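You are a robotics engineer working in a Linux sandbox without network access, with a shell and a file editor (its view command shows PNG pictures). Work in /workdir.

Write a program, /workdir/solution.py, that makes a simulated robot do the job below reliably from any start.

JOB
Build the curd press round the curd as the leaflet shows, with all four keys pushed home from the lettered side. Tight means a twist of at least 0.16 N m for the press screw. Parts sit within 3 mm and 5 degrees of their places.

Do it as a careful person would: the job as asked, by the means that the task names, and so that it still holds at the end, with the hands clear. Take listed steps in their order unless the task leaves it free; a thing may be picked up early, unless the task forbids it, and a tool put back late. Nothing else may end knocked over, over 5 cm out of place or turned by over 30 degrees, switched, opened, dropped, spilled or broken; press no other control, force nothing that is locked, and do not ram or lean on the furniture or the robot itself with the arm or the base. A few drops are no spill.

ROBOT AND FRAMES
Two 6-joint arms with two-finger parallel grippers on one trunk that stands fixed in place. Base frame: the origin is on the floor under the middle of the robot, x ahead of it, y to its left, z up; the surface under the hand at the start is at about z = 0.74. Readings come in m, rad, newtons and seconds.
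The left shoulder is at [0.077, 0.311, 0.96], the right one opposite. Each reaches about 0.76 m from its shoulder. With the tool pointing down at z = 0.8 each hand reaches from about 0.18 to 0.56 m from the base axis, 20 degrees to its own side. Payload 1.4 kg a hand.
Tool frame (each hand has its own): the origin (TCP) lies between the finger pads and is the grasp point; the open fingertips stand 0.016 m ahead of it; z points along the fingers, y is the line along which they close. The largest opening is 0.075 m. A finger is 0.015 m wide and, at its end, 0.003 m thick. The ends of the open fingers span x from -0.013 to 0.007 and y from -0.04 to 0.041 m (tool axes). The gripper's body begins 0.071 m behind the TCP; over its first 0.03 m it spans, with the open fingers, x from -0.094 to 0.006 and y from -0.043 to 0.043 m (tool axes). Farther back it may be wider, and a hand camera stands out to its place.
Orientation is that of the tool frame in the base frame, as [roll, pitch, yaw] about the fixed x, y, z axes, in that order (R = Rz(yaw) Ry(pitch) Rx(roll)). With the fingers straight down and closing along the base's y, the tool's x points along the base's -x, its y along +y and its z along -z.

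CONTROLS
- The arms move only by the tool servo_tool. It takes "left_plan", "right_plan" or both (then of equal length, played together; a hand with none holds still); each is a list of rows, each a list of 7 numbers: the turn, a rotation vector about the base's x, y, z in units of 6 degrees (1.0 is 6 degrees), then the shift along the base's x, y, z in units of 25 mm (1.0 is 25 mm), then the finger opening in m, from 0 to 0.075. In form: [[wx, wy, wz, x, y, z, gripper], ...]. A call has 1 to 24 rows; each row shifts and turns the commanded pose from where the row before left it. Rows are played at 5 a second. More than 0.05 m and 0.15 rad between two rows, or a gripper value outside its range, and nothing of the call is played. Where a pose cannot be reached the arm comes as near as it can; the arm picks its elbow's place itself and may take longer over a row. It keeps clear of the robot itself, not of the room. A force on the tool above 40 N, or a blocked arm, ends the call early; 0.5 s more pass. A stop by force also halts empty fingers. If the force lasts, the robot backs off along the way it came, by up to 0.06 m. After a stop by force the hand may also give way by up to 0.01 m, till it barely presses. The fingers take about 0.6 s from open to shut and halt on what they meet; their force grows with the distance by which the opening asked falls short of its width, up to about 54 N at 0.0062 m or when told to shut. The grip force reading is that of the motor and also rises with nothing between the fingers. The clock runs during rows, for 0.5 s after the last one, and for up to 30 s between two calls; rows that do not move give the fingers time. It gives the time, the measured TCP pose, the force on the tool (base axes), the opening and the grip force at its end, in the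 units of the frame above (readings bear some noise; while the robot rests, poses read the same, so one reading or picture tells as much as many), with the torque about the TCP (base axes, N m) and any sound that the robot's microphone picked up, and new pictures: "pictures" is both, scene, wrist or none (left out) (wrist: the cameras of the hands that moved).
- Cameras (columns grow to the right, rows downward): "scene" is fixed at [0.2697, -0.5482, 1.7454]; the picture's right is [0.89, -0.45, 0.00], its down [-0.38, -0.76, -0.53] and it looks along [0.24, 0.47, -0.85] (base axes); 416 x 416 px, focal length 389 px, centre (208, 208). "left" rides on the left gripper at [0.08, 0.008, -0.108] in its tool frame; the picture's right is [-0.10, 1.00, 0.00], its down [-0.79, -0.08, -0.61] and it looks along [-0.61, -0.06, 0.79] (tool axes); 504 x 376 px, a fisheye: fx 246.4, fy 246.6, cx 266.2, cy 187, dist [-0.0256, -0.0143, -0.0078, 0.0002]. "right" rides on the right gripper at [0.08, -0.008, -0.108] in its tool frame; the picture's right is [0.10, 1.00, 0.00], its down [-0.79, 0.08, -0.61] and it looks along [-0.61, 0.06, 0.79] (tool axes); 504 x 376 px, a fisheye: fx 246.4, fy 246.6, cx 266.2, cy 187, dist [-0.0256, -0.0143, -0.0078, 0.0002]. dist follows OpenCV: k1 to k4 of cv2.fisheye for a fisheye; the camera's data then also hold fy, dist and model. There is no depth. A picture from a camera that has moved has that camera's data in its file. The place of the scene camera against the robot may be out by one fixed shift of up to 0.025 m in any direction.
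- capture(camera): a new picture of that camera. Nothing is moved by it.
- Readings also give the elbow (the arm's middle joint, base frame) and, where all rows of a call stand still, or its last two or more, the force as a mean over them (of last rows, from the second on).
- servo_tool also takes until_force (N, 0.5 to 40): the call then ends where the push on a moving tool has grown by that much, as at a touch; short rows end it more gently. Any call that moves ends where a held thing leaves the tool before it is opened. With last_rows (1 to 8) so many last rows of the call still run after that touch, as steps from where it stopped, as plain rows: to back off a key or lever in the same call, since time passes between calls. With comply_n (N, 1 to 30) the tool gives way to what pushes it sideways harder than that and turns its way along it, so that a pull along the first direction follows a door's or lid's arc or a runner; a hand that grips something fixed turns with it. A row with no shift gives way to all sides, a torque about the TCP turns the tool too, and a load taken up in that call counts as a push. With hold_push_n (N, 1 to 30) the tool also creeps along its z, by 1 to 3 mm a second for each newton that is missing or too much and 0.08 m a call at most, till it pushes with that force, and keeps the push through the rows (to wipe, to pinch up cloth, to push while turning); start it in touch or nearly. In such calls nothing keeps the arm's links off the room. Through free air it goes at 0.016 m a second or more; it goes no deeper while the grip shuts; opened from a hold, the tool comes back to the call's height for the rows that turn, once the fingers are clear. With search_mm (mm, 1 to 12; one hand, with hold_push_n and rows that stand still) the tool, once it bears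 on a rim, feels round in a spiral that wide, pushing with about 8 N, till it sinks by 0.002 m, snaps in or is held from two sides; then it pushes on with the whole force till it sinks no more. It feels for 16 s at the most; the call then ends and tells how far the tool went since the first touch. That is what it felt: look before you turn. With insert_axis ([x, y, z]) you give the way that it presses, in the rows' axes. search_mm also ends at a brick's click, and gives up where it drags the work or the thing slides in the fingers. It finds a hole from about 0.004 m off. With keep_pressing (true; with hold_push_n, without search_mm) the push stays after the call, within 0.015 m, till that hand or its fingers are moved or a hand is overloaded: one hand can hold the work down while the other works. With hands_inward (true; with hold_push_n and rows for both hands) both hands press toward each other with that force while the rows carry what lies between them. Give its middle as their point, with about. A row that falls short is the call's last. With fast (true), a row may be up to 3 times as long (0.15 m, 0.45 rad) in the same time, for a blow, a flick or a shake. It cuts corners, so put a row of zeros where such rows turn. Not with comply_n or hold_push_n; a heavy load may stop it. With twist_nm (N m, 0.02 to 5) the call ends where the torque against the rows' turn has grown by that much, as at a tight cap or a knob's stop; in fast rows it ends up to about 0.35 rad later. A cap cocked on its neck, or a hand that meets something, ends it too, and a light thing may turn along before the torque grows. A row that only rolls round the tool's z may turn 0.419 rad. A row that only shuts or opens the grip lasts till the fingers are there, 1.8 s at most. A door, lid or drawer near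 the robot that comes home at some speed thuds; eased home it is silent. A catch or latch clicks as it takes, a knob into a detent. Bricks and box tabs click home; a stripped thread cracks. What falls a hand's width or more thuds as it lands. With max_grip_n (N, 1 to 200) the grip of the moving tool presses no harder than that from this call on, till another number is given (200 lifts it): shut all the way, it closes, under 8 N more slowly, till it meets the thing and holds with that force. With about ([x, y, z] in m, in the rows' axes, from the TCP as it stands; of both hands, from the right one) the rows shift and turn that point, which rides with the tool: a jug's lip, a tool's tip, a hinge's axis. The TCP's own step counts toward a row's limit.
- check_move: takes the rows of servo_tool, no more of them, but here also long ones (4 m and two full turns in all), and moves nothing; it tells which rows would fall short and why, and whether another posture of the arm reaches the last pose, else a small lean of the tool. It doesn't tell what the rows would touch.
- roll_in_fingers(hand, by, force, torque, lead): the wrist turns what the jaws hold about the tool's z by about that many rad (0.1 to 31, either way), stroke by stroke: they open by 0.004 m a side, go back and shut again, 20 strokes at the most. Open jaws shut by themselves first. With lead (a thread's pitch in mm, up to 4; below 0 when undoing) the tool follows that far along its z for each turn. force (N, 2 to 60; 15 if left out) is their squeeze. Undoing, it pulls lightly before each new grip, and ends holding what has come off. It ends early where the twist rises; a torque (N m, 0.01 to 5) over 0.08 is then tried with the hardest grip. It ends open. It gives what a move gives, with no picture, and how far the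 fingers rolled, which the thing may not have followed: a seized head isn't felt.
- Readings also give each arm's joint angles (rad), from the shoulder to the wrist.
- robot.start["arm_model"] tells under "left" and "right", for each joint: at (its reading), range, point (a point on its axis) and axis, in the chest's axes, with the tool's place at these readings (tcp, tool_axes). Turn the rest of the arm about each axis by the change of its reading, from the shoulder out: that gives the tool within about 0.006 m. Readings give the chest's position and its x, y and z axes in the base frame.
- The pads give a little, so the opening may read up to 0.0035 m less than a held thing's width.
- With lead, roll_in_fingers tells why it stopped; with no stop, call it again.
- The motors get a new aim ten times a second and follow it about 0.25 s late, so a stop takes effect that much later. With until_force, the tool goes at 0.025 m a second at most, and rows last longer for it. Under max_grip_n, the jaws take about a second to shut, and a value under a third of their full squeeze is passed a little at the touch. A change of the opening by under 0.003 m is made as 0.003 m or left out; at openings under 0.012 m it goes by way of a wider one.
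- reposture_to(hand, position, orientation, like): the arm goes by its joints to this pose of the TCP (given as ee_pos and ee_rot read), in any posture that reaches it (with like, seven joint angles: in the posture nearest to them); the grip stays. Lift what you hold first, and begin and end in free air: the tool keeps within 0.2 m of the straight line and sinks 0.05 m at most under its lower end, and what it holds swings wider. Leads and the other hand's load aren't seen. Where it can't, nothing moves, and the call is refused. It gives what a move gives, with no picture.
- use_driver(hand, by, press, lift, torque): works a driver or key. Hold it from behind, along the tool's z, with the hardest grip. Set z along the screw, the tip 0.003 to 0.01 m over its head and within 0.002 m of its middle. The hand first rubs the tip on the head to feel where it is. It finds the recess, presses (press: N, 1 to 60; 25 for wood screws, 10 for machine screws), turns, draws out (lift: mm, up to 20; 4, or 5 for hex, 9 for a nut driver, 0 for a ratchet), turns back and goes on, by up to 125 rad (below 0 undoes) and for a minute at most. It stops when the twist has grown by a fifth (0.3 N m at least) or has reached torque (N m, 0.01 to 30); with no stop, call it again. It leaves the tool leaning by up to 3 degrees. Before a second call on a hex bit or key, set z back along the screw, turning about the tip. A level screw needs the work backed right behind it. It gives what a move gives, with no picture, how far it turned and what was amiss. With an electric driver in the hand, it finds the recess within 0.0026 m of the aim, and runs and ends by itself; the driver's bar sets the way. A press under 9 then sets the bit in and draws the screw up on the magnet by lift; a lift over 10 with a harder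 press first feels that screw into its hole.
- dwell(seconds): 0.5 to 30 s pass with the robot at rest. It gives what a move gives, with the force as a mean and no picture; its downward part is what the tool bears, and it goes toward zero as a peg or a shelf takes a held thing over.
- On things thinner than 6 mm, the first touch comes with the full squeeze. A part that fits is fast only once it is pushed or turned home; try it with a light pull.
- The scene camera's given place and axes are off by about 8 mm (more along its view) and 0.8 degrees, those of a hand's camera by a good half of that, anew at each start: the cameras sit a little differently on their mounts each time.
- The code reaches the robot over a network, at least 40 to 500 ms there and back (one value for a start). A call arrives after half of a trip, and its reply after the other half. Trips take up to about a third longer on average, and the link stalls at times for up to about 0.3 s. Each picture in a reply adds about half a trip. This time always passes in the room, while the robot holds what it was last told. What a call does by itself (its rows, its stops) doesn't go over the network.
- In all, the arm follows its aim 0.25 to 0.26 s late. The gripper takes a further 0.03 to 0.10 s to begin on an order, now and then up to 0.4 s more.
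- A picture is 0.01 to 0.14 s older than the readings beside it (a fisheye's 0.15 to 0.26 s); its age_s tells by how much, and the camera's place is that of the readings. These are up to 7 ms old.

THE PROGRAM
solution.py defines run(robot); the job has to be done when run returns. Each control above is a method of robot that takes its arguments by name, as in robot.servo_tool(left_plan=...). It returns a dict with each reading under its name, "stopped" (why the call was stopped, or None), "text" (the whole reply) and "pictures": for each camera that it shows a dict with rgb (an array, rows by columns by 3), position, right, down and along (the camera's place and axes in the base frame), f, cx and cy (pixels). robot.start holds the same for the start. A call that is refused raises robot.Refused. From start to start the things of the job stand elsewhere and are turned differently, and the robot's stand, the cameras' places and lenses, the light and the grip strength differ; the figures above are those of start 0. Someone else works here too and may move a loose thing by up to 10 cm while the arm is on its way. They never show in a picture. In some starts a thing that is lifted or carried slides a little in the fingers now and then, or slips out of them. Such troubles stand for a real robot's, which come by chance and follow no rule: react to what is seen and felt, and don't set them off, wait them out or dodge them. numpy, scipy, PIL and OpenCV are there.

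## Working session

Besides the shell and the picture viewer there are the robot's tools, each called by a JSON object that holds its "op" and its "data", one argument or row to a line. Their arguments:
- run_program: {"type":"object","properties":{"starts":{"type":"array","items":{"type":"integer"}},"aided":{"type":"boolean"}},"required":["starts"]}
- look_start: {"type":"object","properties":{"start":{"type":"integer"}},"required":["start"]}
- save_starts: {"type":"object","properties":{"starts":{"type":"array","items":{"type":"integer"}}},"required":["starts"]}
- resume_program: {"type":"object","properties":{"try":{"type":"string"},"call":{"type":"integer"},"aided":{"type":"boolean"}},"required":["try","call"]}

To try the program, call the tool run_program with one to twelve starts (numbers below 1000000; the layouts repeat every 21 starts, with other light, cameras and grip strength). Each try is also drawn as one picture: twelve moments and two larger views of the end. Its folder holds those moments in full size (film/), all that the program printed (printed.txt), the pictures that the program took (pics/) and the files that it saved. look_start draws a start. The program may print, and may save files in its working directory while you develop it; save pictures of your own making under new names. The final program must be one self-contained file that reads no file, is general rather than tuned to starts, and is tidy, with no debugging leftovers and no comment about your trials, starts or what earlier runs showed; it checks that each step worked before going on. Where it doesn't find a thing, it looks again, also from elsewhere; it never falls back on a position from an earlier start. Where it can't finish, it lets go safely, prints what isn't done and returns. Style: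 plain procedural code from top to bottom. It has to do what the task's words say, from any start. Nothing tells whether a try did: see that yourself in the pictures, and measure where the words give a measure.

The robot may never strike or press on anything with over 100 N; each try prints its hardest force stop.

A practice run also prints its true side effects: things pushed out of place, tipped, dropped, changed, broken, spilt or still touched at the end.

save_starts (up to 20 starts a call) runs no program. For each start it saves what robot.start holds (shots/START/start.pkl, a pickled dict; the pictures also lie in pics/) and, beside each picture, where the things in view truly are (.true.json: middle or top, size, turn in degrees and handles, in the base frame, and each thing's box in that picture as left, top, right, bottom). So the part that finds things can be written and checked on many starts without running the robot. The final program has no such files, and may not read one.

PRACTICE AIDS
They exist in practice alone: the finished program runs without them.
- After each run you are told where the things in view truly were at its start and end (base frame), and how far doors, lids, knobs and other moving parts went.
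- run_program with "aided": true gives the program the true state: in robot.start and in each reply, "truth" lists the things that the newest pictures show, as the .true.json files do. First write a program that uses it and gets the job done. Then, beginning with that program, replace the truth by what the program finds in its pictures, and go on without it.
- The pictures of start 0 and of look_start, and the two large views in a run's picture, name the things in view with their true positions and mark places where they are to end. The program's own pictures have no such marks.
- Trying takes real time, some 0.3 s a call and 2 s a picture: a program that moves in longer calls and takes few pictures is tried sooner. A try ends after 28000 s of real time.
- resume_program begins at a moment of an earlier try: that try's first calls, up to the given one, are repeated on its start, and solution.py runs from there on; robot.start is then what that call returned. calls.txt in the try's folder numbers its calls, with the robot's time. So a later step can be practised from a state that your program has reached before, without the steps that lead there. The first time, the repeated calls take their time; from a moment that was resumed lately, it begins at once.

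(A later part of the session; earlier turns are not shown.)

```bash
cd /workdir; cat src/j_move.py src/m_job.py
```

```text
# ---------------------------------------------------------------- moving the soft arms

ROW_UNITS = np.repeat([6 * DEG, 25 * MM], 3)
WEIGHTS = {"base": 13.0, "plate": 0.3, "curd": 1.9, "side board": 0.9, "end board": 0.3, "follower": 0.4, "pad": 0.4,
           "upright": 0.7, "long key": 0.1, "beam": 1.4, "short key": 0.1, "screw": 0.8}


def give(arm, q, force, point):
    """How far the joints yield when the tool exerts a force at a point of its own frame."""
    axes, points, T = chain(arm.side, q)
    return (np.cross(axes, carry(T, point)[..., None, :] - points) * force[..., None, :]).sum(-1) / JOINT_STIFFNESS


def burden(arm, q):
    """How far the joints yield to the weight of what the hand holds."""
    if arm.held is None:
        return 0 * q
    return give(arm, q, WEIGHTS[arm.held.name] * Z, carry(arm.held.local, middle_of(arm.held.form)))


def lose(thing, why):
    thing.lost = True
    raise Trouble(why)


def send(arm, commands, **options):
    """Have the robot play commanded postures, one a row, and see that the hand still has what it held."""
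    T = chain(arm.side, np.vstack([arm.command, commands]))[2]
    steps = gap(T[:-1], T[1:])
    parts = np.maximum(norm(steps[:, :3]) / 0.149, norm(steps[:, 3:]) / 0.049).astype(int) + 1
    rows = [[*map(float, step / ROW_UNITS), float(arm.opening)] for step in np.repeat(steps / parts[:, None], parts, 0)]
    for first in range(0, len(rows), 24):
        try:
            reply = job.robot.servo_tool(**{arm.name + "_plan": rows[first:first + 24]}, **options)
        except job.robot.Refused as refusal:
            raise Trouble(f"a move of the {arm.name} arm was refused: {refusal}") from refusal
        if reply["stopped"]:
            break
    arm.command = None if reply["stopped"] else commands[-1]
    take_readings(reply)
    thing = arm.held
    if thing is not None and (arm.width < 0.55 * arm.grip_width - 1 * MM or "left the tool" in (reply["stopped"] or "")):
        arm.held = thing.seat = None
        lay(thing, pose_of(thing))
        lose(thing, f"the {thing.name} slipped out of the fingers")
    if reply["stopped"]:
        raise Trouble(f"the {arm.name} arm was stopped: {reply['stopped']}")


def drive(arm, postures, efforts, **options):
    """Command postures, the first being the present one, so that the joints get there with the efforts in spite of their sticking."""
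    wanted, commands = postures + efforts, []
    arm.slack = np.clip((arm.command - wanted[0]) / JOINT_STICKING, -1, 1)
    for q, step in zip(wanted[1:], np.diff(wanted, axis=0)):
        arm.slack = np.clip(arm.slack + step / 0.0008, -1, 1)
        commands.append(q + arm.slack * JOINT_STICKING)
    send(arm, commands + commands[-1:], **options)


def follow(arm, path, pace=1.0):
    """Go through free air along postures, starting and stopping gently; a part of the miss at the end is put down to the command."""
    T = chain(arm.side, path)[2]
    steps = gap(T[:-1], T[1:])
    along = np.r_[0, np.cumsum(np.maximum(norm(steps[:, :3]) / 0.14, norm(steps[:, 3:]) / 0.042) / pace + 1e-9)]
    marks = np.linspace(0, along[-1], int(along[-1] / 20) + 2)
    for start, end in zip(marks, marks[1:]):
        ramp = np.arange(1, int(end - start) + 4)
        speeds = np.minimum(np.minimum(ramp, ramp[::-1]), 3)
        ticks = start + (end - start) * np.cumsum(speeds) / speeds.sum()
        postures = np.vstack([arm.q, np.column_stack([np.interp(ticks, along, joint) for joint in path.T])])
        drive(arm, postures, burden(arm, postures))
        miss = norm(tool_at(arm, arm.q)[:3, 3] - tool_at(arm, postures[-1])[:3, 3])
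        meant, reached, commanded = chain(arm.side, np.array([postures[-1], arm.q, arm.command]))[2]
        corrected = joints_for(arm.side, nudged(commanded, np.clip(miss / (8 * MM), 0.25, 0.9) * gap(meant, reached)))
        arm.command = corrected if np.isfinite(corrected).all() else arm.q
        if miss > 20 * MM:
            raise Trouble(f"the {arm.name} arm is held up")


def reachable(arm, T):
    q = posture(arm, T)
    if leeway(q).min() < -0.02:
        raise Trouble(f"the {arm.name} arm cannot reach far enough")
    return q


def glide(arm, T, pace=0.35):
    """Take the tool straight to T."""
    reachable(arm, T)
    path = posture(arm, between(pose_of(arm), T, 12))
    follow(arm, path[np.isfinite(path).all(1)], pace)


def land(arm, T):
    """glide, and again while the tool has come to rest too far off; how far off it is in the end."""
    for _ in range(4):
        glide(arm, T)
        miss = norm((pose_of(arm) - T)[:3, 3])
        if miss < 1.8 * MM:
            break
    return miss


def set_fingers(arm, opening, **options):
    arm.opening = opening
    send(arm, [arm.command], **options)


def rest_pose(arm):
    return frame([0.29, 0.45 * arm.side, 1.0], aim(20 * arm.side, 5))


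def go_along(arm, path, opening):
    if path is None:
        raise Trouble(f"the {arm.name} arm finds no free way")
    arm.opening = opening
    follow(arm, path, 1.0 if arm.held is None else 0.75)


def park(arm):
    """Send an arm to its rest; if the other one bars the way, that goes to its own rest first."""
    def way_home(arm):
        return route(arm, reachable(arm, rest_pose(arm)), arm.width)

    other, path = other_arm(arm), way_home(arm)
    if path is None:
        go_along(other, way_home(other), other.opening)
        path = way_home(arm)
    go_along(arm, path, arm.opening)


def make_way(arm, postures):
    """Send the other arm to its rest if it is near where this one is going."""
    other = other_arm(arm)
    if arm_room(arm, postures, WIDE, arm_solids(other, other.q, other.width), load_of(arm), floor=0).min() < 35 * MM:
        park(other)


def travel(arm, T, opening=None):
    """Take the tool to T round all that is in the way."""
    goal, opening = reachable(arm, T), arm.opening if opening is None else opening
    make_way(arm, goal[None])
    path = route(arm, goal, max(opening, arm.width))
    if path is None:
        park(other_arm(arm))
        path = route(arm, goal, max(opening, arm.width))
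    if path is None:
        park(arm)
        path = route(arm, goal, max(opening, arm.width))
    go_along(arm, path, opening)


# ---------------------------------------------------------------- looking

def vantages():
    """Camera poses all round the origin that have it in a part of the picture which the fingers leave free."""
    bearing, height, distance, roll, aside = np.array(list(itertools.product(
        range(0, 360, 20), (22, 35, 48, 62, 78), (0.17, 0.22, 0.29), range(-90, 91, 30), (-30, 0, 30)))).T
    sight = rz(bearing * DEG) @ ry(-(90 + height) * DEG) @ rz(-90 * DEG)
    return frame(-sight[:, :, 2] * distance[:, None], sight @ rz(roll * DEG) @ rx(-18 * DEG) @ ry(aside * DEG))


VANTAGES = vantages()


def best_view(arm, points, slant, screens=()):
    """The cost and the tool pose of the best look at points; slant gives the cost of each direction to look from."""
    cameras = shifted(VANTAGES, points.mean(0))
    tools = cameras @ inv(arm.camera.local)
    q, solids = posture(arm, tools), obstacles()
    live = leeway(q) > 0.08
    offsets = VANTAGES[live, :3, 3]
    cost = norm(offsets) / 0.15 + slant(unit(offsets)) + 0.12 * norm(q[live] - arm.q) + 2 * np.maximum(0.25 - leeway(q[live]), 0)
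    eyes, which = np.unique(cameras[live, :3, 3].round(5), axis=0, return_inverse=True)
    starts, ends, hidden = np.repeat(eyes, len(points), 0), np.tile(points, (len(eyes), 1)), False
    for form, T in solids + list(screens):
        hidden = hidden | hidden_by(form.boxes, carry(inv(T), starts), carry(inv(T), ends), -1 * MM)
    cost += 4 * np.reshape(hidden, (len(eyes), len(points))).mean(1)[which.ravel()]
    order = np.argsort(cost)
    for some in np.split(order, range(60, len(order), 60)):
        free = (arm_room(arm, q[live][some], WIDE, solids) > 19 * MM) & (arm_room(arm, q[live][some], WIDE, screens, floor=0) > 45 * MM)
        if free.any():
            return cost[some[free.argmax()]], tools[live][some[free.argmax()]]
    return np.inf, None


def watch(arm, points, slant, screens):
    """Take an arm's camera to the best look at points that it can get to while the other arm stays where it is."""
    _, T = best_view(arm, points, slant, screens)
    path = None if T is None else route(arm, posture(arm, T), WIDE)
    if path is not None:
        go_along(arm, path, WIDE)


def look(arm, *things):
    """Take a picture and learn from it where the things are; which of them it showed."""
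    age_wobble(other_arm(arm))
    take_view(arm, job.robot.capture(camera=arm.name)["pictures"][arm.name])
    get_bearings(arm.view)
    return [thing for thing in things if is_known(thing) and track(arm.view, thing)]


def slide_of(thing, turns, shifts):
    """The covariance of a held thing's turning about the finger pads and sliding between them."""
    M = lever(thing.local[:3, 3] - PAD_POINT * Z)
    return M @ spread(turns, shifts) @ M.T


def buried(thing, T):
    """Whether a part at T would reach into the part that has its seat."""
    if thing.seat is None or thing.seat.on is None:
        return False
    holder = [(thing.seat.on.form, pose_of(thing.seat.on))]
    there, seated = clearance(carry(np.array([T, seat_pose(thing.seat)]), thing.form.points), 0, holder)
    return there < min(seated, 0) - 2 * MM


def track(view, thing):
    """observe, allowing for the thing having slid in the fingers or been nudged if the picture fits that clearly better."""
    found = sighting(view, thing)
    if (found.score < 0.8 or found.strain > 20) and found.length > 30 and thing not in (*job.trays, *job.built):
        kept = job.covariance.copy()
        if thing.parent in job.arms:
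            loosen(thing, slide_of(thing, [1, 7, 1], [5, 0.7, 5]))
        else:
            loosen(thing, spread(4, 4) if thing.seat and thing.seat.on else spread([1, 1, 5], [6, 6, 1.5]))
        other = sighting(view, thing)
        sound = not buried(thing, other.pose) and (thing is not job.base or (other.score > 0.65 and other.length > 400))
        margin = 0.25 if thing.parent in job.trays else 0.1
        if other.score - 0.004 * other.strain > found.score - 0.004 * found.strain + margin and credible(other) and sound:
            found = other
        else:
            job.covariance = kept
    if credible(found):
        learn(*found.lesson)
    return credible(found)


def lookouts(arm, scatter):
    """Three tool poses from which an arm's camera overlooks its side of the table; with scatter, new ones each time."""
    poses = []
    for usual in ((0.42, 0.15, 1.0, -40, 20), (0.36, 0.33, 0.99, 0, 5), (0.48, 0.35, 0.98, 5, 25)):
        x, y, z, yaw, lean = (usual + scatter * job.chance.uniform(-1, 1, (20, 5)) * (0.03, 0.05, 0.01, 15, 6)).T
        T = frame(np.column_stack([x, y * arm.side, z]), aim(yaw * arm.side, lean))
        poses.append(T[np.minimum(leeway(posture(arm, T)), 0.1).argmax()])
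    return poses


def view_from(arm, T):
    travel(arm, T, WIDE if arm.held is None else None)
    look(arm, *(thing for thing in (*job.trays, job.base) if not thing.lost))
    return keep_view(arm)


def seek(thing):
    """Search for a thing: from above the side of the table where it last was, then from above the other."""
    last = frame([0.42, 0.33 * thing.side, TRAY]) if thing.local is None else pose_of(thing)
    for arm in sorted(job.arms, key=lambda arm: (arm.held is not None, -arm.side * last[1, 3])):
        views = []
        for T in sorted(lookouts(arm, 1), key=lambda T: norm(T[:2, 3] - last[:2, 3])):
            views.append(view_from(arm, T))
            if find(thing, views, side_region(arm, inner=-0.15), 0.55 if len(views) < 3 else 0.37):
                if thing is job.base and thing.local[:3, 0] @ last[:3, 0] < 0:
                    thing.local = thing.local @ frame(R=rz(np.pi))
                return True
    raise Trouble(f"the {thing.name} is nowhere to be seen")


# ---------------------------------------------------------------- the job

HALF_TURNS, QUARTER_TURNS, EIGHTH_TURNS = (rz(np.arange(n) * 2 * np.pi / n) for n in (2, 4, 8))
KEY_TURNS = [ry(k * np.pi / 2) for k in range(4)]


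def begin(robot):
    job.robot, job.covariance, job.nodes, job.things, job.built = robot, np.zeros((0, 0)), [], [], []
    job.chance = np.random.default_rng(0)
    job.arms = [add_arm(name) for name in HANDS]
    job.trays, job.base = [add_thing(name + " tray") for name in HANDS], add_thing("base")
    take_readings(robot.start)
    for arm in job.arms:
        arm.q_seen = arm.q


def overlook():
    """Take three pictures of the table with each hand."""
    for arm in job.arms:
        arm.views = [None] * 3
    for first, turn_ in zip((True, False, False), ((1, 1), (0, 2), (2, 0))):
        for arm, k in zip(job.arms, turn_):
            travel(arm, lookouts(arm, 0)[k], WIDE)
            picture = job.robot.capture(camera=arm.name)["pictures"][arm.name]
            if first:
                find_camera(arm, picture)
            take_view(arm, picture)
            arm.views[k] = keep_view(arm)
    return True


def survey_side(arm, tray, names):
    """Find a tray and the loose parts on its side; if the tray does not show, take other pictures for the next try."""
    middle, over, far = arm.views
    get_bearings(over)
    observe(over, job.base)
    if not find_tray(arm, tray, [over, middle, far]):
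        arm.views = [view_from(arm, T) for T in lookouts(arm, 1)]
        return False
    for name in names:
        find(add_thing(name, arm.side), arm.views, side_region(arm, inner=0.03))
    return True


def survey():
    """Find the base, the trays and the parts; a part that is hidden now is searched for when its turn comes."""
    persist("the table cannot be overlooked", overlook)
    if not find(job.base, [arm.views[0] for arm in job.arms], ((0.33, -0.2), (0.66, 0.2)), count=3):
        persist("the base is nowhere to be seen", seek, job.base)
    for arm, tray, names in zip(job.arms, job.trays, (("curd", "plate", "follower", "pad"), ("beam", "screw"))):
        persist(f"the {tray.name} is nowhere to be seen", survey_side, arm, tray, names)


def find_lettered_side():
    """Look at a long side of the base, and turn what is known of it so that its -y is the side with the keyholes."""
    base, votes, options = job.base, [], []
    if base.lost:
        seek(base)
    for arm, side in itertools.product(job.arms, BOTH):
        T = pose_of(base)
        holes = carry(T, np.array([[x, 66.5 * side, -18.7] for x in (-100, -90, 90, 100)]) * MM)
        options.append((*best_view(arm, holes, lambda ways: 2.5 - 2.5 * side * ways @ T[:3, 1]), arm))
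    for _, T, arm in sorted(options, key=lambda option: option[0]):
        if T is None:
            break
        travel(arm, T, WIDE)
        if not look(arm, base):
            lose(base, "the base is not where it was")
        votes += keyhole_signs(arm.view, base)
        total = sum(vote * weight for vote, weight in votes)
        if abs(total) > max(2.5, 0.6 * sum(weight for _, weight in votes)):
            base.local = base.local @ frame(R=HALF_TURNS[int(total < 0)])
            return True
    raise Trouble("the keyholes of the base do not show")


def base_seats():
    """Places on the bare table between the trays where both arms reach the press, its lettered side to the right."""
    x, y, yaw = np.array(list(itertools.product(range(400, 461, 10), range(-100, 101, 5), (-25, -20, -15, -10, -5)))).T
    cost = np.abs(x - 420) / 40 + np.abs(y) / 100 + np.abs(yaw + 15) / 20
    poses = frame(np.column_stack([x * MM, y * MM, np.full(len(x), TABLE + 45 * MM)]), rz(yaw * DEG))
    rim = carry(poses, BASE.points[BASE.points[:, 2] < -39 * MM][::3])
    for solids, wanted in (([(tray.form, tray.local) for tray in job.trays], 12 * MM), (obstacles(job.base, *job.trays), 30 * MM)):
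        room = clearance(rim + 5 * MM * Z, 0, solids, floor=0)
        cost += np.where(room > 5 * MM, np.maximum(1 - room / wanted, 0), np.inf)
    return [seat_for(job.base, None, poses[k, :3, 3] / MM, poses[k, :3, :3], cost=cost[k]) for k in np.argsort(cost)[:3] if np.isfinite(cost[k])]


def parts(name):
    """The parts of a kind, the nearest first."""
    return sorted((thing for thing in job.things if thing.name == name), key=lambda thing: np.inf if thing.local is None else pose_of(thing)[0, 3])


def seats_for(thing, on, place, turns, *entry, **more):
    return [seat_for(thing, on, place, R, *entry, **more) for R in turns]


def fit_part(thing, *seat, **more):
    install(thing, seats_for(thing, *seat, **more))


def build():
    """The steps of the leaflet; of each pair, the far one goes in first."""
    base = job.base
    (plate,), (curd,), (follower,), (pad,), (beam,), (screw,) = map(parts, ("plate", "curd", "follower", "pad", "beam", "screw"))
    side_boards, end_boards, uprights, long_keys, short_keys = map(parts, ("side board", "end board", "upright", "long key", "short key"))
    persist("the lettered side of the base is not known", find_lettered_side)
    install(base, base_seats())
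    fit_part(plate, base, (0, 0, -3), HALF_TURNS, -Z, 3, (3, -2.5, 0), (2.8, 4, 0), [(2.6, 2.6, 0)])
    fit_part(curd, base, (0, 0, 8), HALF_TURNS)
    for board, side, R in zip(side_boards, BOTH, HALF_TURNS):
        fit_part(board, base, (0, 37.4 * side, -12), [R], -Z, 12, (4, 3 * side, 0), (3.5, 4.5, 0), [(0, 3, 0), (3.5, 0, 0)])
    for board, end in zip(end_boards, (1, -1)):
        fit_part(board, base, (50 * end, 0, 0), HALF_TURNS, -Z, 62, (2.5 * end, -2.5, 0), (10, 5, 0), [(3, 0, 0), (0, 0.8, 0)])
    fit_part(follower, base, (0, 0, 48), HALF_TURNS, -Z, 14, (3, -3, 0), (3.3, 4.9, 0), [(2.8, 2.8, 0)])
    fit_part(pad, follower, (0, 0, 23), QUARTER_TURNS, -Z, 8, (2.5 * np.sign(follower.local[0, 0]), 0, 0), (9, 0, 0), [(2.8, 0, 0)])
    mortises = [seats_for(uprights[0], base, (100 * end, 0, -32), HALF_TURNS, -Z, 32, (3 * end, 3, 0), (7, 7, 0), [(3, 3, 0)]) for end in (1, -1)]
    uprights[0].stopovers = mortises[1]
    for upright, seats in zip(uprights, mortises):
        install(upright, seats)
    for key, end in zip(long_keys, (1, -1)):
        fit_part(key, base, (100 * end, -65, -18.7), KEY_TURNS, Y, 88, rest=42)
    fit_part(beam, base, (0, 0, 100.5), HALF_TURNS, -Z, 46)
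    for key, upright in zip(short_keys, uprights):
        flip = HALF_TURNS[int(upright.local[0, 0] < 0)].round()
        fit_part(key, upright, flip @ [0, -20, 159.5], [flip @ R for R in KEY_TURNS], flip @ Y, 31, rest=7)
    fit_part(screw, beam, (0, 0, 3), EIGHTH_TURNS, -Z, 19, (2 * np.sign(beam.local[0, 0]), 0, 0), (8, 0, 0), [(2.5, 0, 0)])
    persist("the screw does not become tight", tighten, screw)


def stand_clear(arm):
    """Put down what the hand still holds, and draw the arm back to its rest."""
    if arm.held is not None:
        put(arm, plan_move(arm.held, []).seat)
    park(arm)
    return True


def run(robot):
    begin(robot)
    try:
        survey()
        build()
    except (Trouble, np.linalg.LinAlgError) as trouble:
        left_over = [thing.name for thing in job.things if thing.name in GRASPS and thing not in (job.base, *job.built)]
        print(f"The press is not finished: {trouble}. Not in place: {', '.join(left_over) or 'nothing'}. The screw is not tightened.")
    for arm in job.arms:
        try:
            persist(f"The {arm.name} hand is not clear.", stand_clear, arm)
        except Trouble as trouble:
            print(trouble)
```

```bash
cd /workdir; cat src/k_skills.py src/l_screw.py
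```

```text
# ---------------------------------------------------------------- taking and putting

TRIES = 10
ENTRIES = 5
GRIP_FORCES = {"curd": 3.5}
SQUASHES = {"curd": 10 * MM}


def way_out(arm, T, width, thing):
    marks = rate_visit(arm, T[None], np.array([width]), obstacles(thing), np.zeros(1))[:, 0]
    return ways_out(T)[marks.argmax()]


def withdraw(arm, thing, T, why):
    """Give up taking a thing, and go back to T; the thing has to be searched for."""
    thing.lost = True
    glide(arm, T)
    raise Trouble(why)


def take(arm, thing, grasp):
    """Close the hand on a thing, looking at it twice on the way."""
    tool, width = grasp.tool[0], grasp.width[0]
    planned = pose_of(thing) @ tool
    way = way_out(arm, planned, width, thing)
    make_way(arm, reachable(arm, planned)[None])
    start = shifted(planned, 45 * MM * way)
    travel(arm, start, opening_for(width))
    if thing.seat is None:
        loosen(thing, spread([0.3, 0.3, 1], [1, 1, 0.3]))
    for back in (18 * MM, 0):
        if not look(arm, thing) and thing.parent not in (job.base, *job.built):
            withdraw(arm, thing, start, f"the {thing.name} is not where it was")
        if norm(gap(planned, pose_of(thing) @ tool) * [0.05, 0.05, 0.05, 1, 1, 1]) > 12 * MM:
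            raise Trouble(f"the {thing.name} lies otherwise than was thought")
        if back:
            glide(arm, shifted(pose_of(thing) @ tool, back * way))
    if land(arm, pose_of(thing) @ tool) > 4 * MM:
        withdraw(arm, thing, start, f"the fingers do not get round the {thing.name}")
    set_fingers(arm, 0, max_grip_n=GRIP_FORCES.get(thing.name, 200))
    if not -SQUASHES.get(thing.name, 4.5 * MM) < arm.width - width < 2.5 * MM:
        set_fingers(arm, opening_for(width))
        withdraw(arm, thing, start, f"the fingers missed the {thing.name}")
    error = gap(np.eye(4), inv(pose_of(arm)) @ pose_of(thing) @ tool)
    attach(thing, arm, nudged(np.eye(4), error * [0, 1, 0, 1, 0, 1]) @ inv(grasp.gripped[0]), np.zeros((6, 6)))
    loosen(thing, slide_of(thing, [0.7, 2, 0.7], [1.5, 0.4, 1.5]))
    if thing.name == "follower":
        loosen(thing, spread([0, 0, 3], 0, thing.local))
    arm.held, arm.grip_width = thing, width


def lift(arm):
    """Draw the held thing out of its seat or up from where it lies."""
    thing = arm.held
    seat, thing.seat = thing.seat, None
    out = -seat_way(seat) * max(seat.depth - misfit(thing, seat)[0] + 10 * MM, 25 * MM) if seat else 25 * MM * Z
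    glide(arm, shifted(pose_of(arm), out))
    inspect(arm, thing, None)


def inspect(arm, thing, seat):
    """Look at a part, and with both cameras if it has to fit a seat on another; whether it showed.

    The squeezed curd has no true outline, so it is not looked for while it is held.
    """
    if arm.held is thing:
        loosen(thing, slide_of(thing, [0.03, 0.4, 0.03], [0.3, 0.02, 0.3]))
    sought = [] if arm.held is thing and thing.name in SQUASHES else [thing]
    if seat is None or seat.on is None:
        return bool(sought and look(arm, thing))
    seen = look(arm, job.base, *job.built, *sought) + look(other_arm(arm), job.base, *job.built, *sought)
    if job.base not in seen:
        lose(job.base, "the base is not where it was")
    return thing in seen


def station_watcher(arm, seat):
    """Bring the other hand's camera to where it sees the held part go in, from a different side."""
    thing, watcher = arm.held, other_arm(arm)
    inward = (thing.form.points - seat.foot) @ (seat.local[:3, :3].T @ seat.way)
    span = (10 if seat.way[2] else 25) * MM
    off = np.abs(inward - min(0, misfit(thing, seat)[0] - seat.depth) + span)
    rim = thing.form.points[off <= max(span, off.min()) + 1 * MM]
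    points = carry(pose_of(thing), rim[::max(1, len(rim) // 24)])
    own, closing = unit(pose_of(arm.camera)[:3, 3] - points.mean(0)), pose_of(arm)[:3, 1]
    home = seat_pose(seat) @ inv(thing.local)
    postures = [arm.q, posture(arm, home), posture(arm, shifted(home, 45 * MM * way_out(arm, home, arm.width, thing)))]
    screens = [part for q in postures if np.isfinite(q).all() for part in arm_solids(arm, q, opening_for(arm.width))]
    watch(watcher, points, lambda ways: (ways @ own) ** 2 + 2 * (1 - np.abs(ways @ closing)) + np.abs(ways[:, 2] - 0.55), screens)


def bear(arm, point, *stages):
    """Move the held part through stages, each a pose for it, a force that it exerts at a point and a number of rows."""
    point = carry(arm.held.local, point)
    postures, efforts = [arm.q], [arm.command - arm.slack * JOINT_STICKING - arm.q]
    for T, force, rows in stages:
        q = reachable(arm, T @ inv(arm.held.local))
        postures.extend(np.linspace(postures[-1], q, rows + 1)[1:])
        efforts.extend(np.linspace(efforts[-1], give(arm, q, force * np.ones(3), point) + burden(arm, q), rows + 1)[1:])
    drive(arm, np.array(postures), np.array(efforts))


def line_up(arm, seat):
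    """Hold the part just before the mouth of its seat."""
    thing = arm.held
    for _ in range(3):
        glide(arm, entry_pose(seat, -5 * MM, 1, 1) @ inv(thing.local))
        if seat.on is None:
            return
        inspect(arm, thing, seat)
        if norm(carry(pose_of(thing), seat.toe) - carry(entry_pose(seat, -5 * MM, 1, 1), seat.toe)) < 3.5 * MM:
            return


def enter(arm, seat):
    """Set the part's toe into the mouth of its seat, shove it into the corner and right it there; whether it stayed in."""
    thing, way, aside = arm.held, seat_way(seat), np.abs(np.sign(seat.aside))
    bear(arm, seat.toe, (entry_pose(seat, min(seat.depth, 4 * MM), 1, 1), 0, 5))
    for shove in seat.shoves:
        slanted, aside = aside, aside * (shove == 0)
        force, deep = pose_of(seat.on)[:3, :3] @ shove, sunk(thing, seat, seat.toe)
        bear(arm, seat.toe, (entry_pose(seat, deep, aside, slanted), 2 * way + force, 7),
             (entry_pose(seat, min(seat.depth, deep + 4 * MM), aside, slanted), way + 0.45 * force, 4))
        deep = sunk(thing, seat, seat.toe)
        overshoot = (carry(pose_of(thing), seat.toe) - carry(seat_pose(seat), seat.toe)) @ unit(force)
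        if deep < (2.5 if aside.any() else 0.8) * MM or overshoot > 7.5 * MM:
            return False
        if not aside.any():
            bear(arm, seat.foot, (entry_pose(seat, deep), 2.5 * way + 0.8 * force, 7), (entry_pose(seat, min(seat.depth, deep + 4 * MM)), 1.5 * way, 5))
    return True


def push(arm, seat):
    """Push the held part along its seat till it is home, wriggling it where it sticks; how deep it has got."""
    thing, way, stalls = arm.held, seat_way(seat), 0
    deep = sunk(thing, seat, seat.foot)
    while deep < seat.depth - 2 * MM and stalls < (3 if deep > 3 * MM else 2):
        ahead = entry_pose(seat, min(seat.depth, deep + (12 if deep > 8 * MM else 7) * MM))
        turns = [pose_of(seat.on)[:3, :3] @ np.roll(seat.way, k) * s * 1.5 * DEG for k in range(3) for s in BOTH if stalls]
        wriggles = [(pivot(carry(ahead, seat.foot), vector) @ ahead, 1.5 * stalls * way, 3) for vector in turns]
        bear(arm, seat.foot, *wriggles, (ahead, 1.5 * stalls * way, 4))
        deep, before = sunk(thing, seat, seat.foot), deep
        stalls = stalls + 1 if deep < before + 3 * MM else 0
    return deep


def rest_in(arm, seat, deep):
    """Press the held part lightly down, and let the seat take its weight."""
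    weight, down = WEIGHTS[arm.held.name] * -Z, seat.way[2] * Z
    bear(arm, seat.foot, (entry_pose(seat, min(seat.depth, deep + 2 * MM)), weight + 1.5 * down, 4),
         (entry_pose(seat, min(seat.depth, deep + 1 * MM)), weight + 0.7 * down, 2))


def is_in(thing, seat):
    """Whether a part is so far in its seat that it stays there when it is let go."""
    short, beside, angle = misfit(thing, seat)
    deep = min(seat.depth - short, 16 * MM)
    return deep >= min(0.55 * seat.depth, 16 * MM) and beside < 2.5 * MM + 0.3 * deep and angle < 8 * DEG


def agreement(thing, T):
    """How well the newest pictures of both hands show a part at T."""
    fits = []
    for arm in job.arms:
        arm.view.pose = pose_of(arm.camera)
        fits.append(fit(arm.view, thing.form, T, firmness(0.7, 0.5), in_the_way(thing, arm.view), (1.5, 1.0, 0.7)))
    return sum(found.score * found.length for found in fits) / (sum(found.length for found in fits) + 20)


def sits(thing, seat):
    """Whether a part that was let go sits in its seat, as far as the pictures tell."""
    short, beside, angle = misfit(thing, seat)
    if seat.on is None:
        return thing is not job.base or (beside < 15 * MM and angle < 7 * DEG)
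    if seat.rest or thing.form is SCREW:
        return is_in(thing, seat)
    if seat.depth - sunk(thing, seat, seat.sole).min() > 1.9 * MM or beside > 2 * MM or angle > 3 * DEG:
        margin = np.interp(abs(short) + beside, [5 * MM, 15 * MM], [-0.02, 0.08])
        if agreement(thing, seat_pose(seat)) < max(0.45, agreement(thing, pose_of(thing)) + margin):
            return False
    attach(thing, seat.on, seat.local, spread(1, 1.2 if thing.name in SQUASHES else 0.5))
    for arm in job.arms:
        observe(arm.view, thing)
    return True


def leave(arm, seat):
    """Count the held part as lying in its seat."""
    thing, arm.held = arm.held, None
    attach(thing, seat.on, inv(pose_of(seat.on)) @ pose_of(thing), spread(1.2, 1 + np.abs(seat.way)))
    if seat.on is None:
        lay(thing, thing.local, 1.5, 1.5)


def release(arm, seat):
    """Open the hand and draw it back."""
    way = way_out(arm, pose_of(arm), arm.grip_width, arm.held)
    leave(arm, seat)
    set_fingers(arm, opening_for(arm.grip_width))
    glide(arm, shifted(pose_of(arm), 45 * MM * way))


def insert(arm, seat):
    """Work the held part into a seat; after a miss it is drawn back and aimed a little differently."""
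    thing = arm.held
    for attempt in range(ENTRIES):
        across = np.roll(seat.way, 1) * np.cos(2.4 * attempt) + np.roll(seat.way, 2) * np.sin(2.4 * attempt)
        aimed = moved_seat(seat, across * max(0, attempt - 1) * 0.7 * MM)
        inside_already = attempt == 0 and engaged(thing, seat)
        if not inside_already:
            line_up(arm, aimed)
        if inside_already or enter(arm, aimed):
            rest_in(arm, aimed, push(arm, aimed))
            if seat.on is None or thing.name in SQUASHES:
                return
            shake(thing, seat)
            inspect(arm, thing, seat)
            if is_in(thing, seat):
                return
        out = max(0, sunk(thing, seat, seat.sole).max()) + 5 * MM
        bear(arm, seat.foot, (shifted(pose_of(thing), -out * seat_way(seat)), 0, 4 + int(out / (5 * MM))))
        shake(thing, seat)
    thing.awkward = True
    lose(job.base, f"the {thing.name} did not go in")


def shake(thing, seat):
    """Allow for what pushing may have moved: the press, the part that has the seat, and a part in the fingers."""
    loosen(job.base, spread([0, 0, 0.1], [0.3, 0.3, 0]) if seat.way[2] else spread([0, 0, 0.5], [1, 1, 0]))
    if seat.on is not job.base:
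        loosen(seat.on, spread(0.4, 0.4))
    if thing.parent in job.arms:
        loosen(thing, slide_of(thing, [0.3, 1.5, 0.3], [0.7, 0.1, 0.7]))


def put(arm, seat):
    """Bring the held part into a seat, let go of it and see that it sits there."""
    thing = arm.held
    if not engaged(thing, seat):
        if thing.seat and engaged(thing, thing.seat):
            lift(arm)
        make_way(arm, reachable(arm, seat_pose(seat) @ inv(thing.local))[None])
        travel(arm, entry_pose(seat, -15 * MM, 1, 1) @ inv(thing.local))
    thing.seat = seat
    if seat.on is not None:
        station_watcher(arm, seat)
    inspect(arm, thing, seat)
    insert(arm, seat)
    release(arm, seat)
    if not inspect(arm, thing, seat) and seat.on is None:
        lose(thing, f"the {thing.name} is not where it was put")
    if not sits(thing, seat):
        thing.seat = moved_seat(seat, np.zeros(3))
        raise Trouble(f"the {thing.name} has not stayed in its place")


def poke(key):
    """Push a key that is part of the way in right home with shut fingertips, harder each time that it is seen to be short."""
    seat = moved_seat(key.seat, key.seat.way * key.seat.rest)
    arm, T = plan_poke(key, seat)
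    hold = inv(T) @ seat_pose(seat)
    make_way(arm, reachable(arm, T)[None])
    travel(arm, shifted(T, -seat_way(seat) * (misfit(key, seat)[0] + 15 * MM)), 0)
    inspect(arm, key, seat)
    for force in (3, 4.5, 6):
        attach(key, arm, hold, np.zeros((6, 6)))
        arm.held, arm.grip_width = key, 0
        try:
            bear(arm, seat.foot, (entry_pose(seat, min(seat.depth, push(arm, seat))), force * seat_way(seat), 6))
        finally:
            leave(arm, seat)
        felt = misfit(key, seat)[0]
        key.local = shifted(seat.local, -seat.way * max(0, felt))
        glide(arm, entry_pose(seat, seat.depth - felt - 15 * MM) @ inv(hold))
        shake(key, seat)
        if not inspect(arm, key, seat) and felt < -9 * MM:
            lose(key, f"the {key.name} is not in its hole")
        if misfit(key, seat)[0] < 1.2 * MM:
            break
    if not sits(key, seat):
        raise Trouble(f"the {key.name} has not gone home")


def advance(thing, seats):
    """Take a part one move on toward one of its seats; whether it is home."""
    for part in (job.base, thing):
        if part.lost:
            seek(part)
    if thing.seat in seats and thing.seat.rest and thing.parent not in job.arms:
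        poke(thing)
        return True
    plan = plan_move(thing, seats)
    if plan.arm.held is None:
        take(plan.arm, thing, plan.grasp)
        if not engaged(thing, plan.seat):
            lift(plan.arm)
            plan = plan_move(thing, seats)
    put(plan.arm, plan.seat)
    return plan.seat in seats and not plan.seat.rest


def persist(failure, step, *arguments):
    """Repeat a step till it tells that it is done."""
    for _ in range(TRIES):
        try:
            if step(*arguments):
                return
        except (Trouble, np.linalg.LinAlgError) as trouble:
            print(f"Trying again: {trouble}")
    raise Trouble(failure)


def install(thing, seats):
    """Get a part into one of its seats, whatever it takes: searching, taking it anew, trying again."""
    persist(f"the {thing.name} could not be put in its place", advance, thing, seats)
    if thing is not job.base:
        job.built.append(thing)


# ---------------------------------------------------------------- turning the screw

HANDLE = 58 * MM * Z
PITCH = 2 * MM
FORK = 18 * MM
PLAY = 18 * DEG
TIGHT = 0.45
STROKES = 24


def fork_pose(screw, R):
    return frame(carry(pose_of(screw), HANDLE), R) @ frame(-PAD_POINT * Z)


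def over_pad(screw):
    """How far the screw's tip is above the place of the pad's top."""
    return (inv(pose_of(job.base)) @ pose_of(screw))[2, 3] - 91 * MM


def plan_strokes(screw):
    """The arm, and its tool's orientation at the start of a stroke, that leave most room to roll half a turn round the handle."""
    options, solids = [], obstacles(screw)
    for arm, lean, swing in itertools.product(job.arms, range(10, 36, 5), (-20, 0, 20)):
        outward = pose_of(screw)[:3, 3] - pose_of(arm.parent)[:3, 3]
        R = aim(np.arctan2(outward[1], outward[0]) / DEG + swing, lean) @ rz(np.arange(-140, 141, 10) * DEG)
        q = posture(arm, np.array([shifted(fork_pose(screw, R), height * Z) for height in (10 * MM, -over_pad(screw) - 5 * MM)]))
        free = leeway(q).min(0)
        marks = np.full(len(R), -np.inf)
        marks[free > 0.02] = np.minimum(free[free > 0.02] / 0.15, 1) + np.minimum(arm_room(arm, q[1, free > 0.02], WIDE, solids) / (5 * MM), 1)
        options += [(marks[k:k + 21].min() - lean / 30, arm, R[k]) for k in range(len(R) - 20)]
    mark, arm, R = max(options, key=lambda option: option[0])
    if not np.isfinite(mark):
        raise Trouble("no hand can turn the screw")
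    return arm, R


def handle_roll(screw, R):
    """The roll from R, within half a turn, at which the fingers lie along the screw's handle."""
    along = R.T @ pose_of(screw)[:3, 0]
    return wrap(np.arctan2(along[1], along[0]) - 80 * DEG, np.pi) + 80 * DEG


def roll_of(arm, R):
    """How far the tool is rolled from R."""
    return wrap(yaw_of(R.T @ pose_of(arm)[:3, :3]) - np.pi / 2) + np.pi / 2


def roll_path(arm, screw, R, end):
    start = roll_of(arm, R)
    angles = np.linspace(start, end, int(abs(end - start) / 0.145) + 2)[1:]
    return np.vstack([arm.q, reachable(arm, fork_pose(screw, R @ rz(angles)))])


def roll(arm, screw, R, end):
    """Roll the fingers, which lie loosely round the handle; a stop, as when they come off it, leaves them as they are."""
    postures = roll_path(arm, screw, R, end)
    try:
        drive(arm, postures, 0 * postures, twist_nm=0.7 * TIGHT)
    except Trouble:
        arm.opening = arm.width


def stroke(arm, screw, R):
    """Turn the screw as far as the wrist goes, in shorter steps as it nears the pad and bears on it; whether it has become tight."""
    start, firm = roll_of(arm, R), 0
    step, limit = 2 * np.pi if over_pad(screw) > 2.5 * MM else 15 * DEG, np.pi + PLAY
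    try:
        set_fingers(arm, FORK)
        for _ in range(40):
            roll(arm, screw, R, min(roll_of(arm, R) + step, limit))
            firm = firm + 1 if arm.twist > TIGHT else 0
            step, limit = (5 * DEG, np.pi + PLAY + 12 * DEG) if arm.twist > 0.4 * TIGHT else (15 * DEG, np.pi + PLAY)
            if firm == 2 or roll_of(arm, R) > limit - 4 * DEG:
                break
        turned = max(roll_of(arm, R) - PLAY - start, 0)
        screw.local = screw.local @ frame(-turned / (2 * np.pi) * PITCH * Z, rz(-turned))
        loosen(screw, spread([0.3, 0.3, 8], [0.2, 0.2, 0.5]))
        roll(arm, screw, R, roll_of(arm, R) - PLAY)
    finally:
        set_fingers(arm, WIDE)
    return firm == 2


def tighten(screw):
    """Turn the screw down, half a turn at a time, till it bears on the pad and is tight; the other hand's camera watches."""
    arm, R = plan_strokes(screw)
    T = fork_pose(screw, R @ rz(handle_roll(screw, R)))
    make_way(arm, reachable(arm, T)[None])
    travel(arm, shifted(T, 35 * MM * Z), 40 * MM)
    screens = [part for q in posture(arm, fork_pose(screw, R @ rz(np.arange(0, 3.6, 0.5)))) for part in arm_solids(arm, q, WIDE)]
    watch(other_arm(arm), carry(pose_of(screw), SCREW.points[::20]), lambda ways: 2 * np.abs(ways[:, 2] - 0.3), screens)
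    inspect(arm, screw, screw.seat)
    land(arm, fork_pose(screw, R @ rz(handle_roll(screw, R))))
    for _ in range(STROKES):
        tight = stroke(arm, screw, R) and over_pad(screw) < 3 * MM
        if tight or over_pad(screw) < -8 * MM:
            break
        follow(arm, roll_path(arm, screw, R, 0))
        inspect(arm, screw, screw.seat)
        if abs(handle_roll(screw, R)) > 8 * DEG:
            follow(arm, roll_path(arm, screw, R, handle_roll(screw, R)))
    glide(arm, shifted(pose_of(arm), 30 * MM * Z))
    return tight
```

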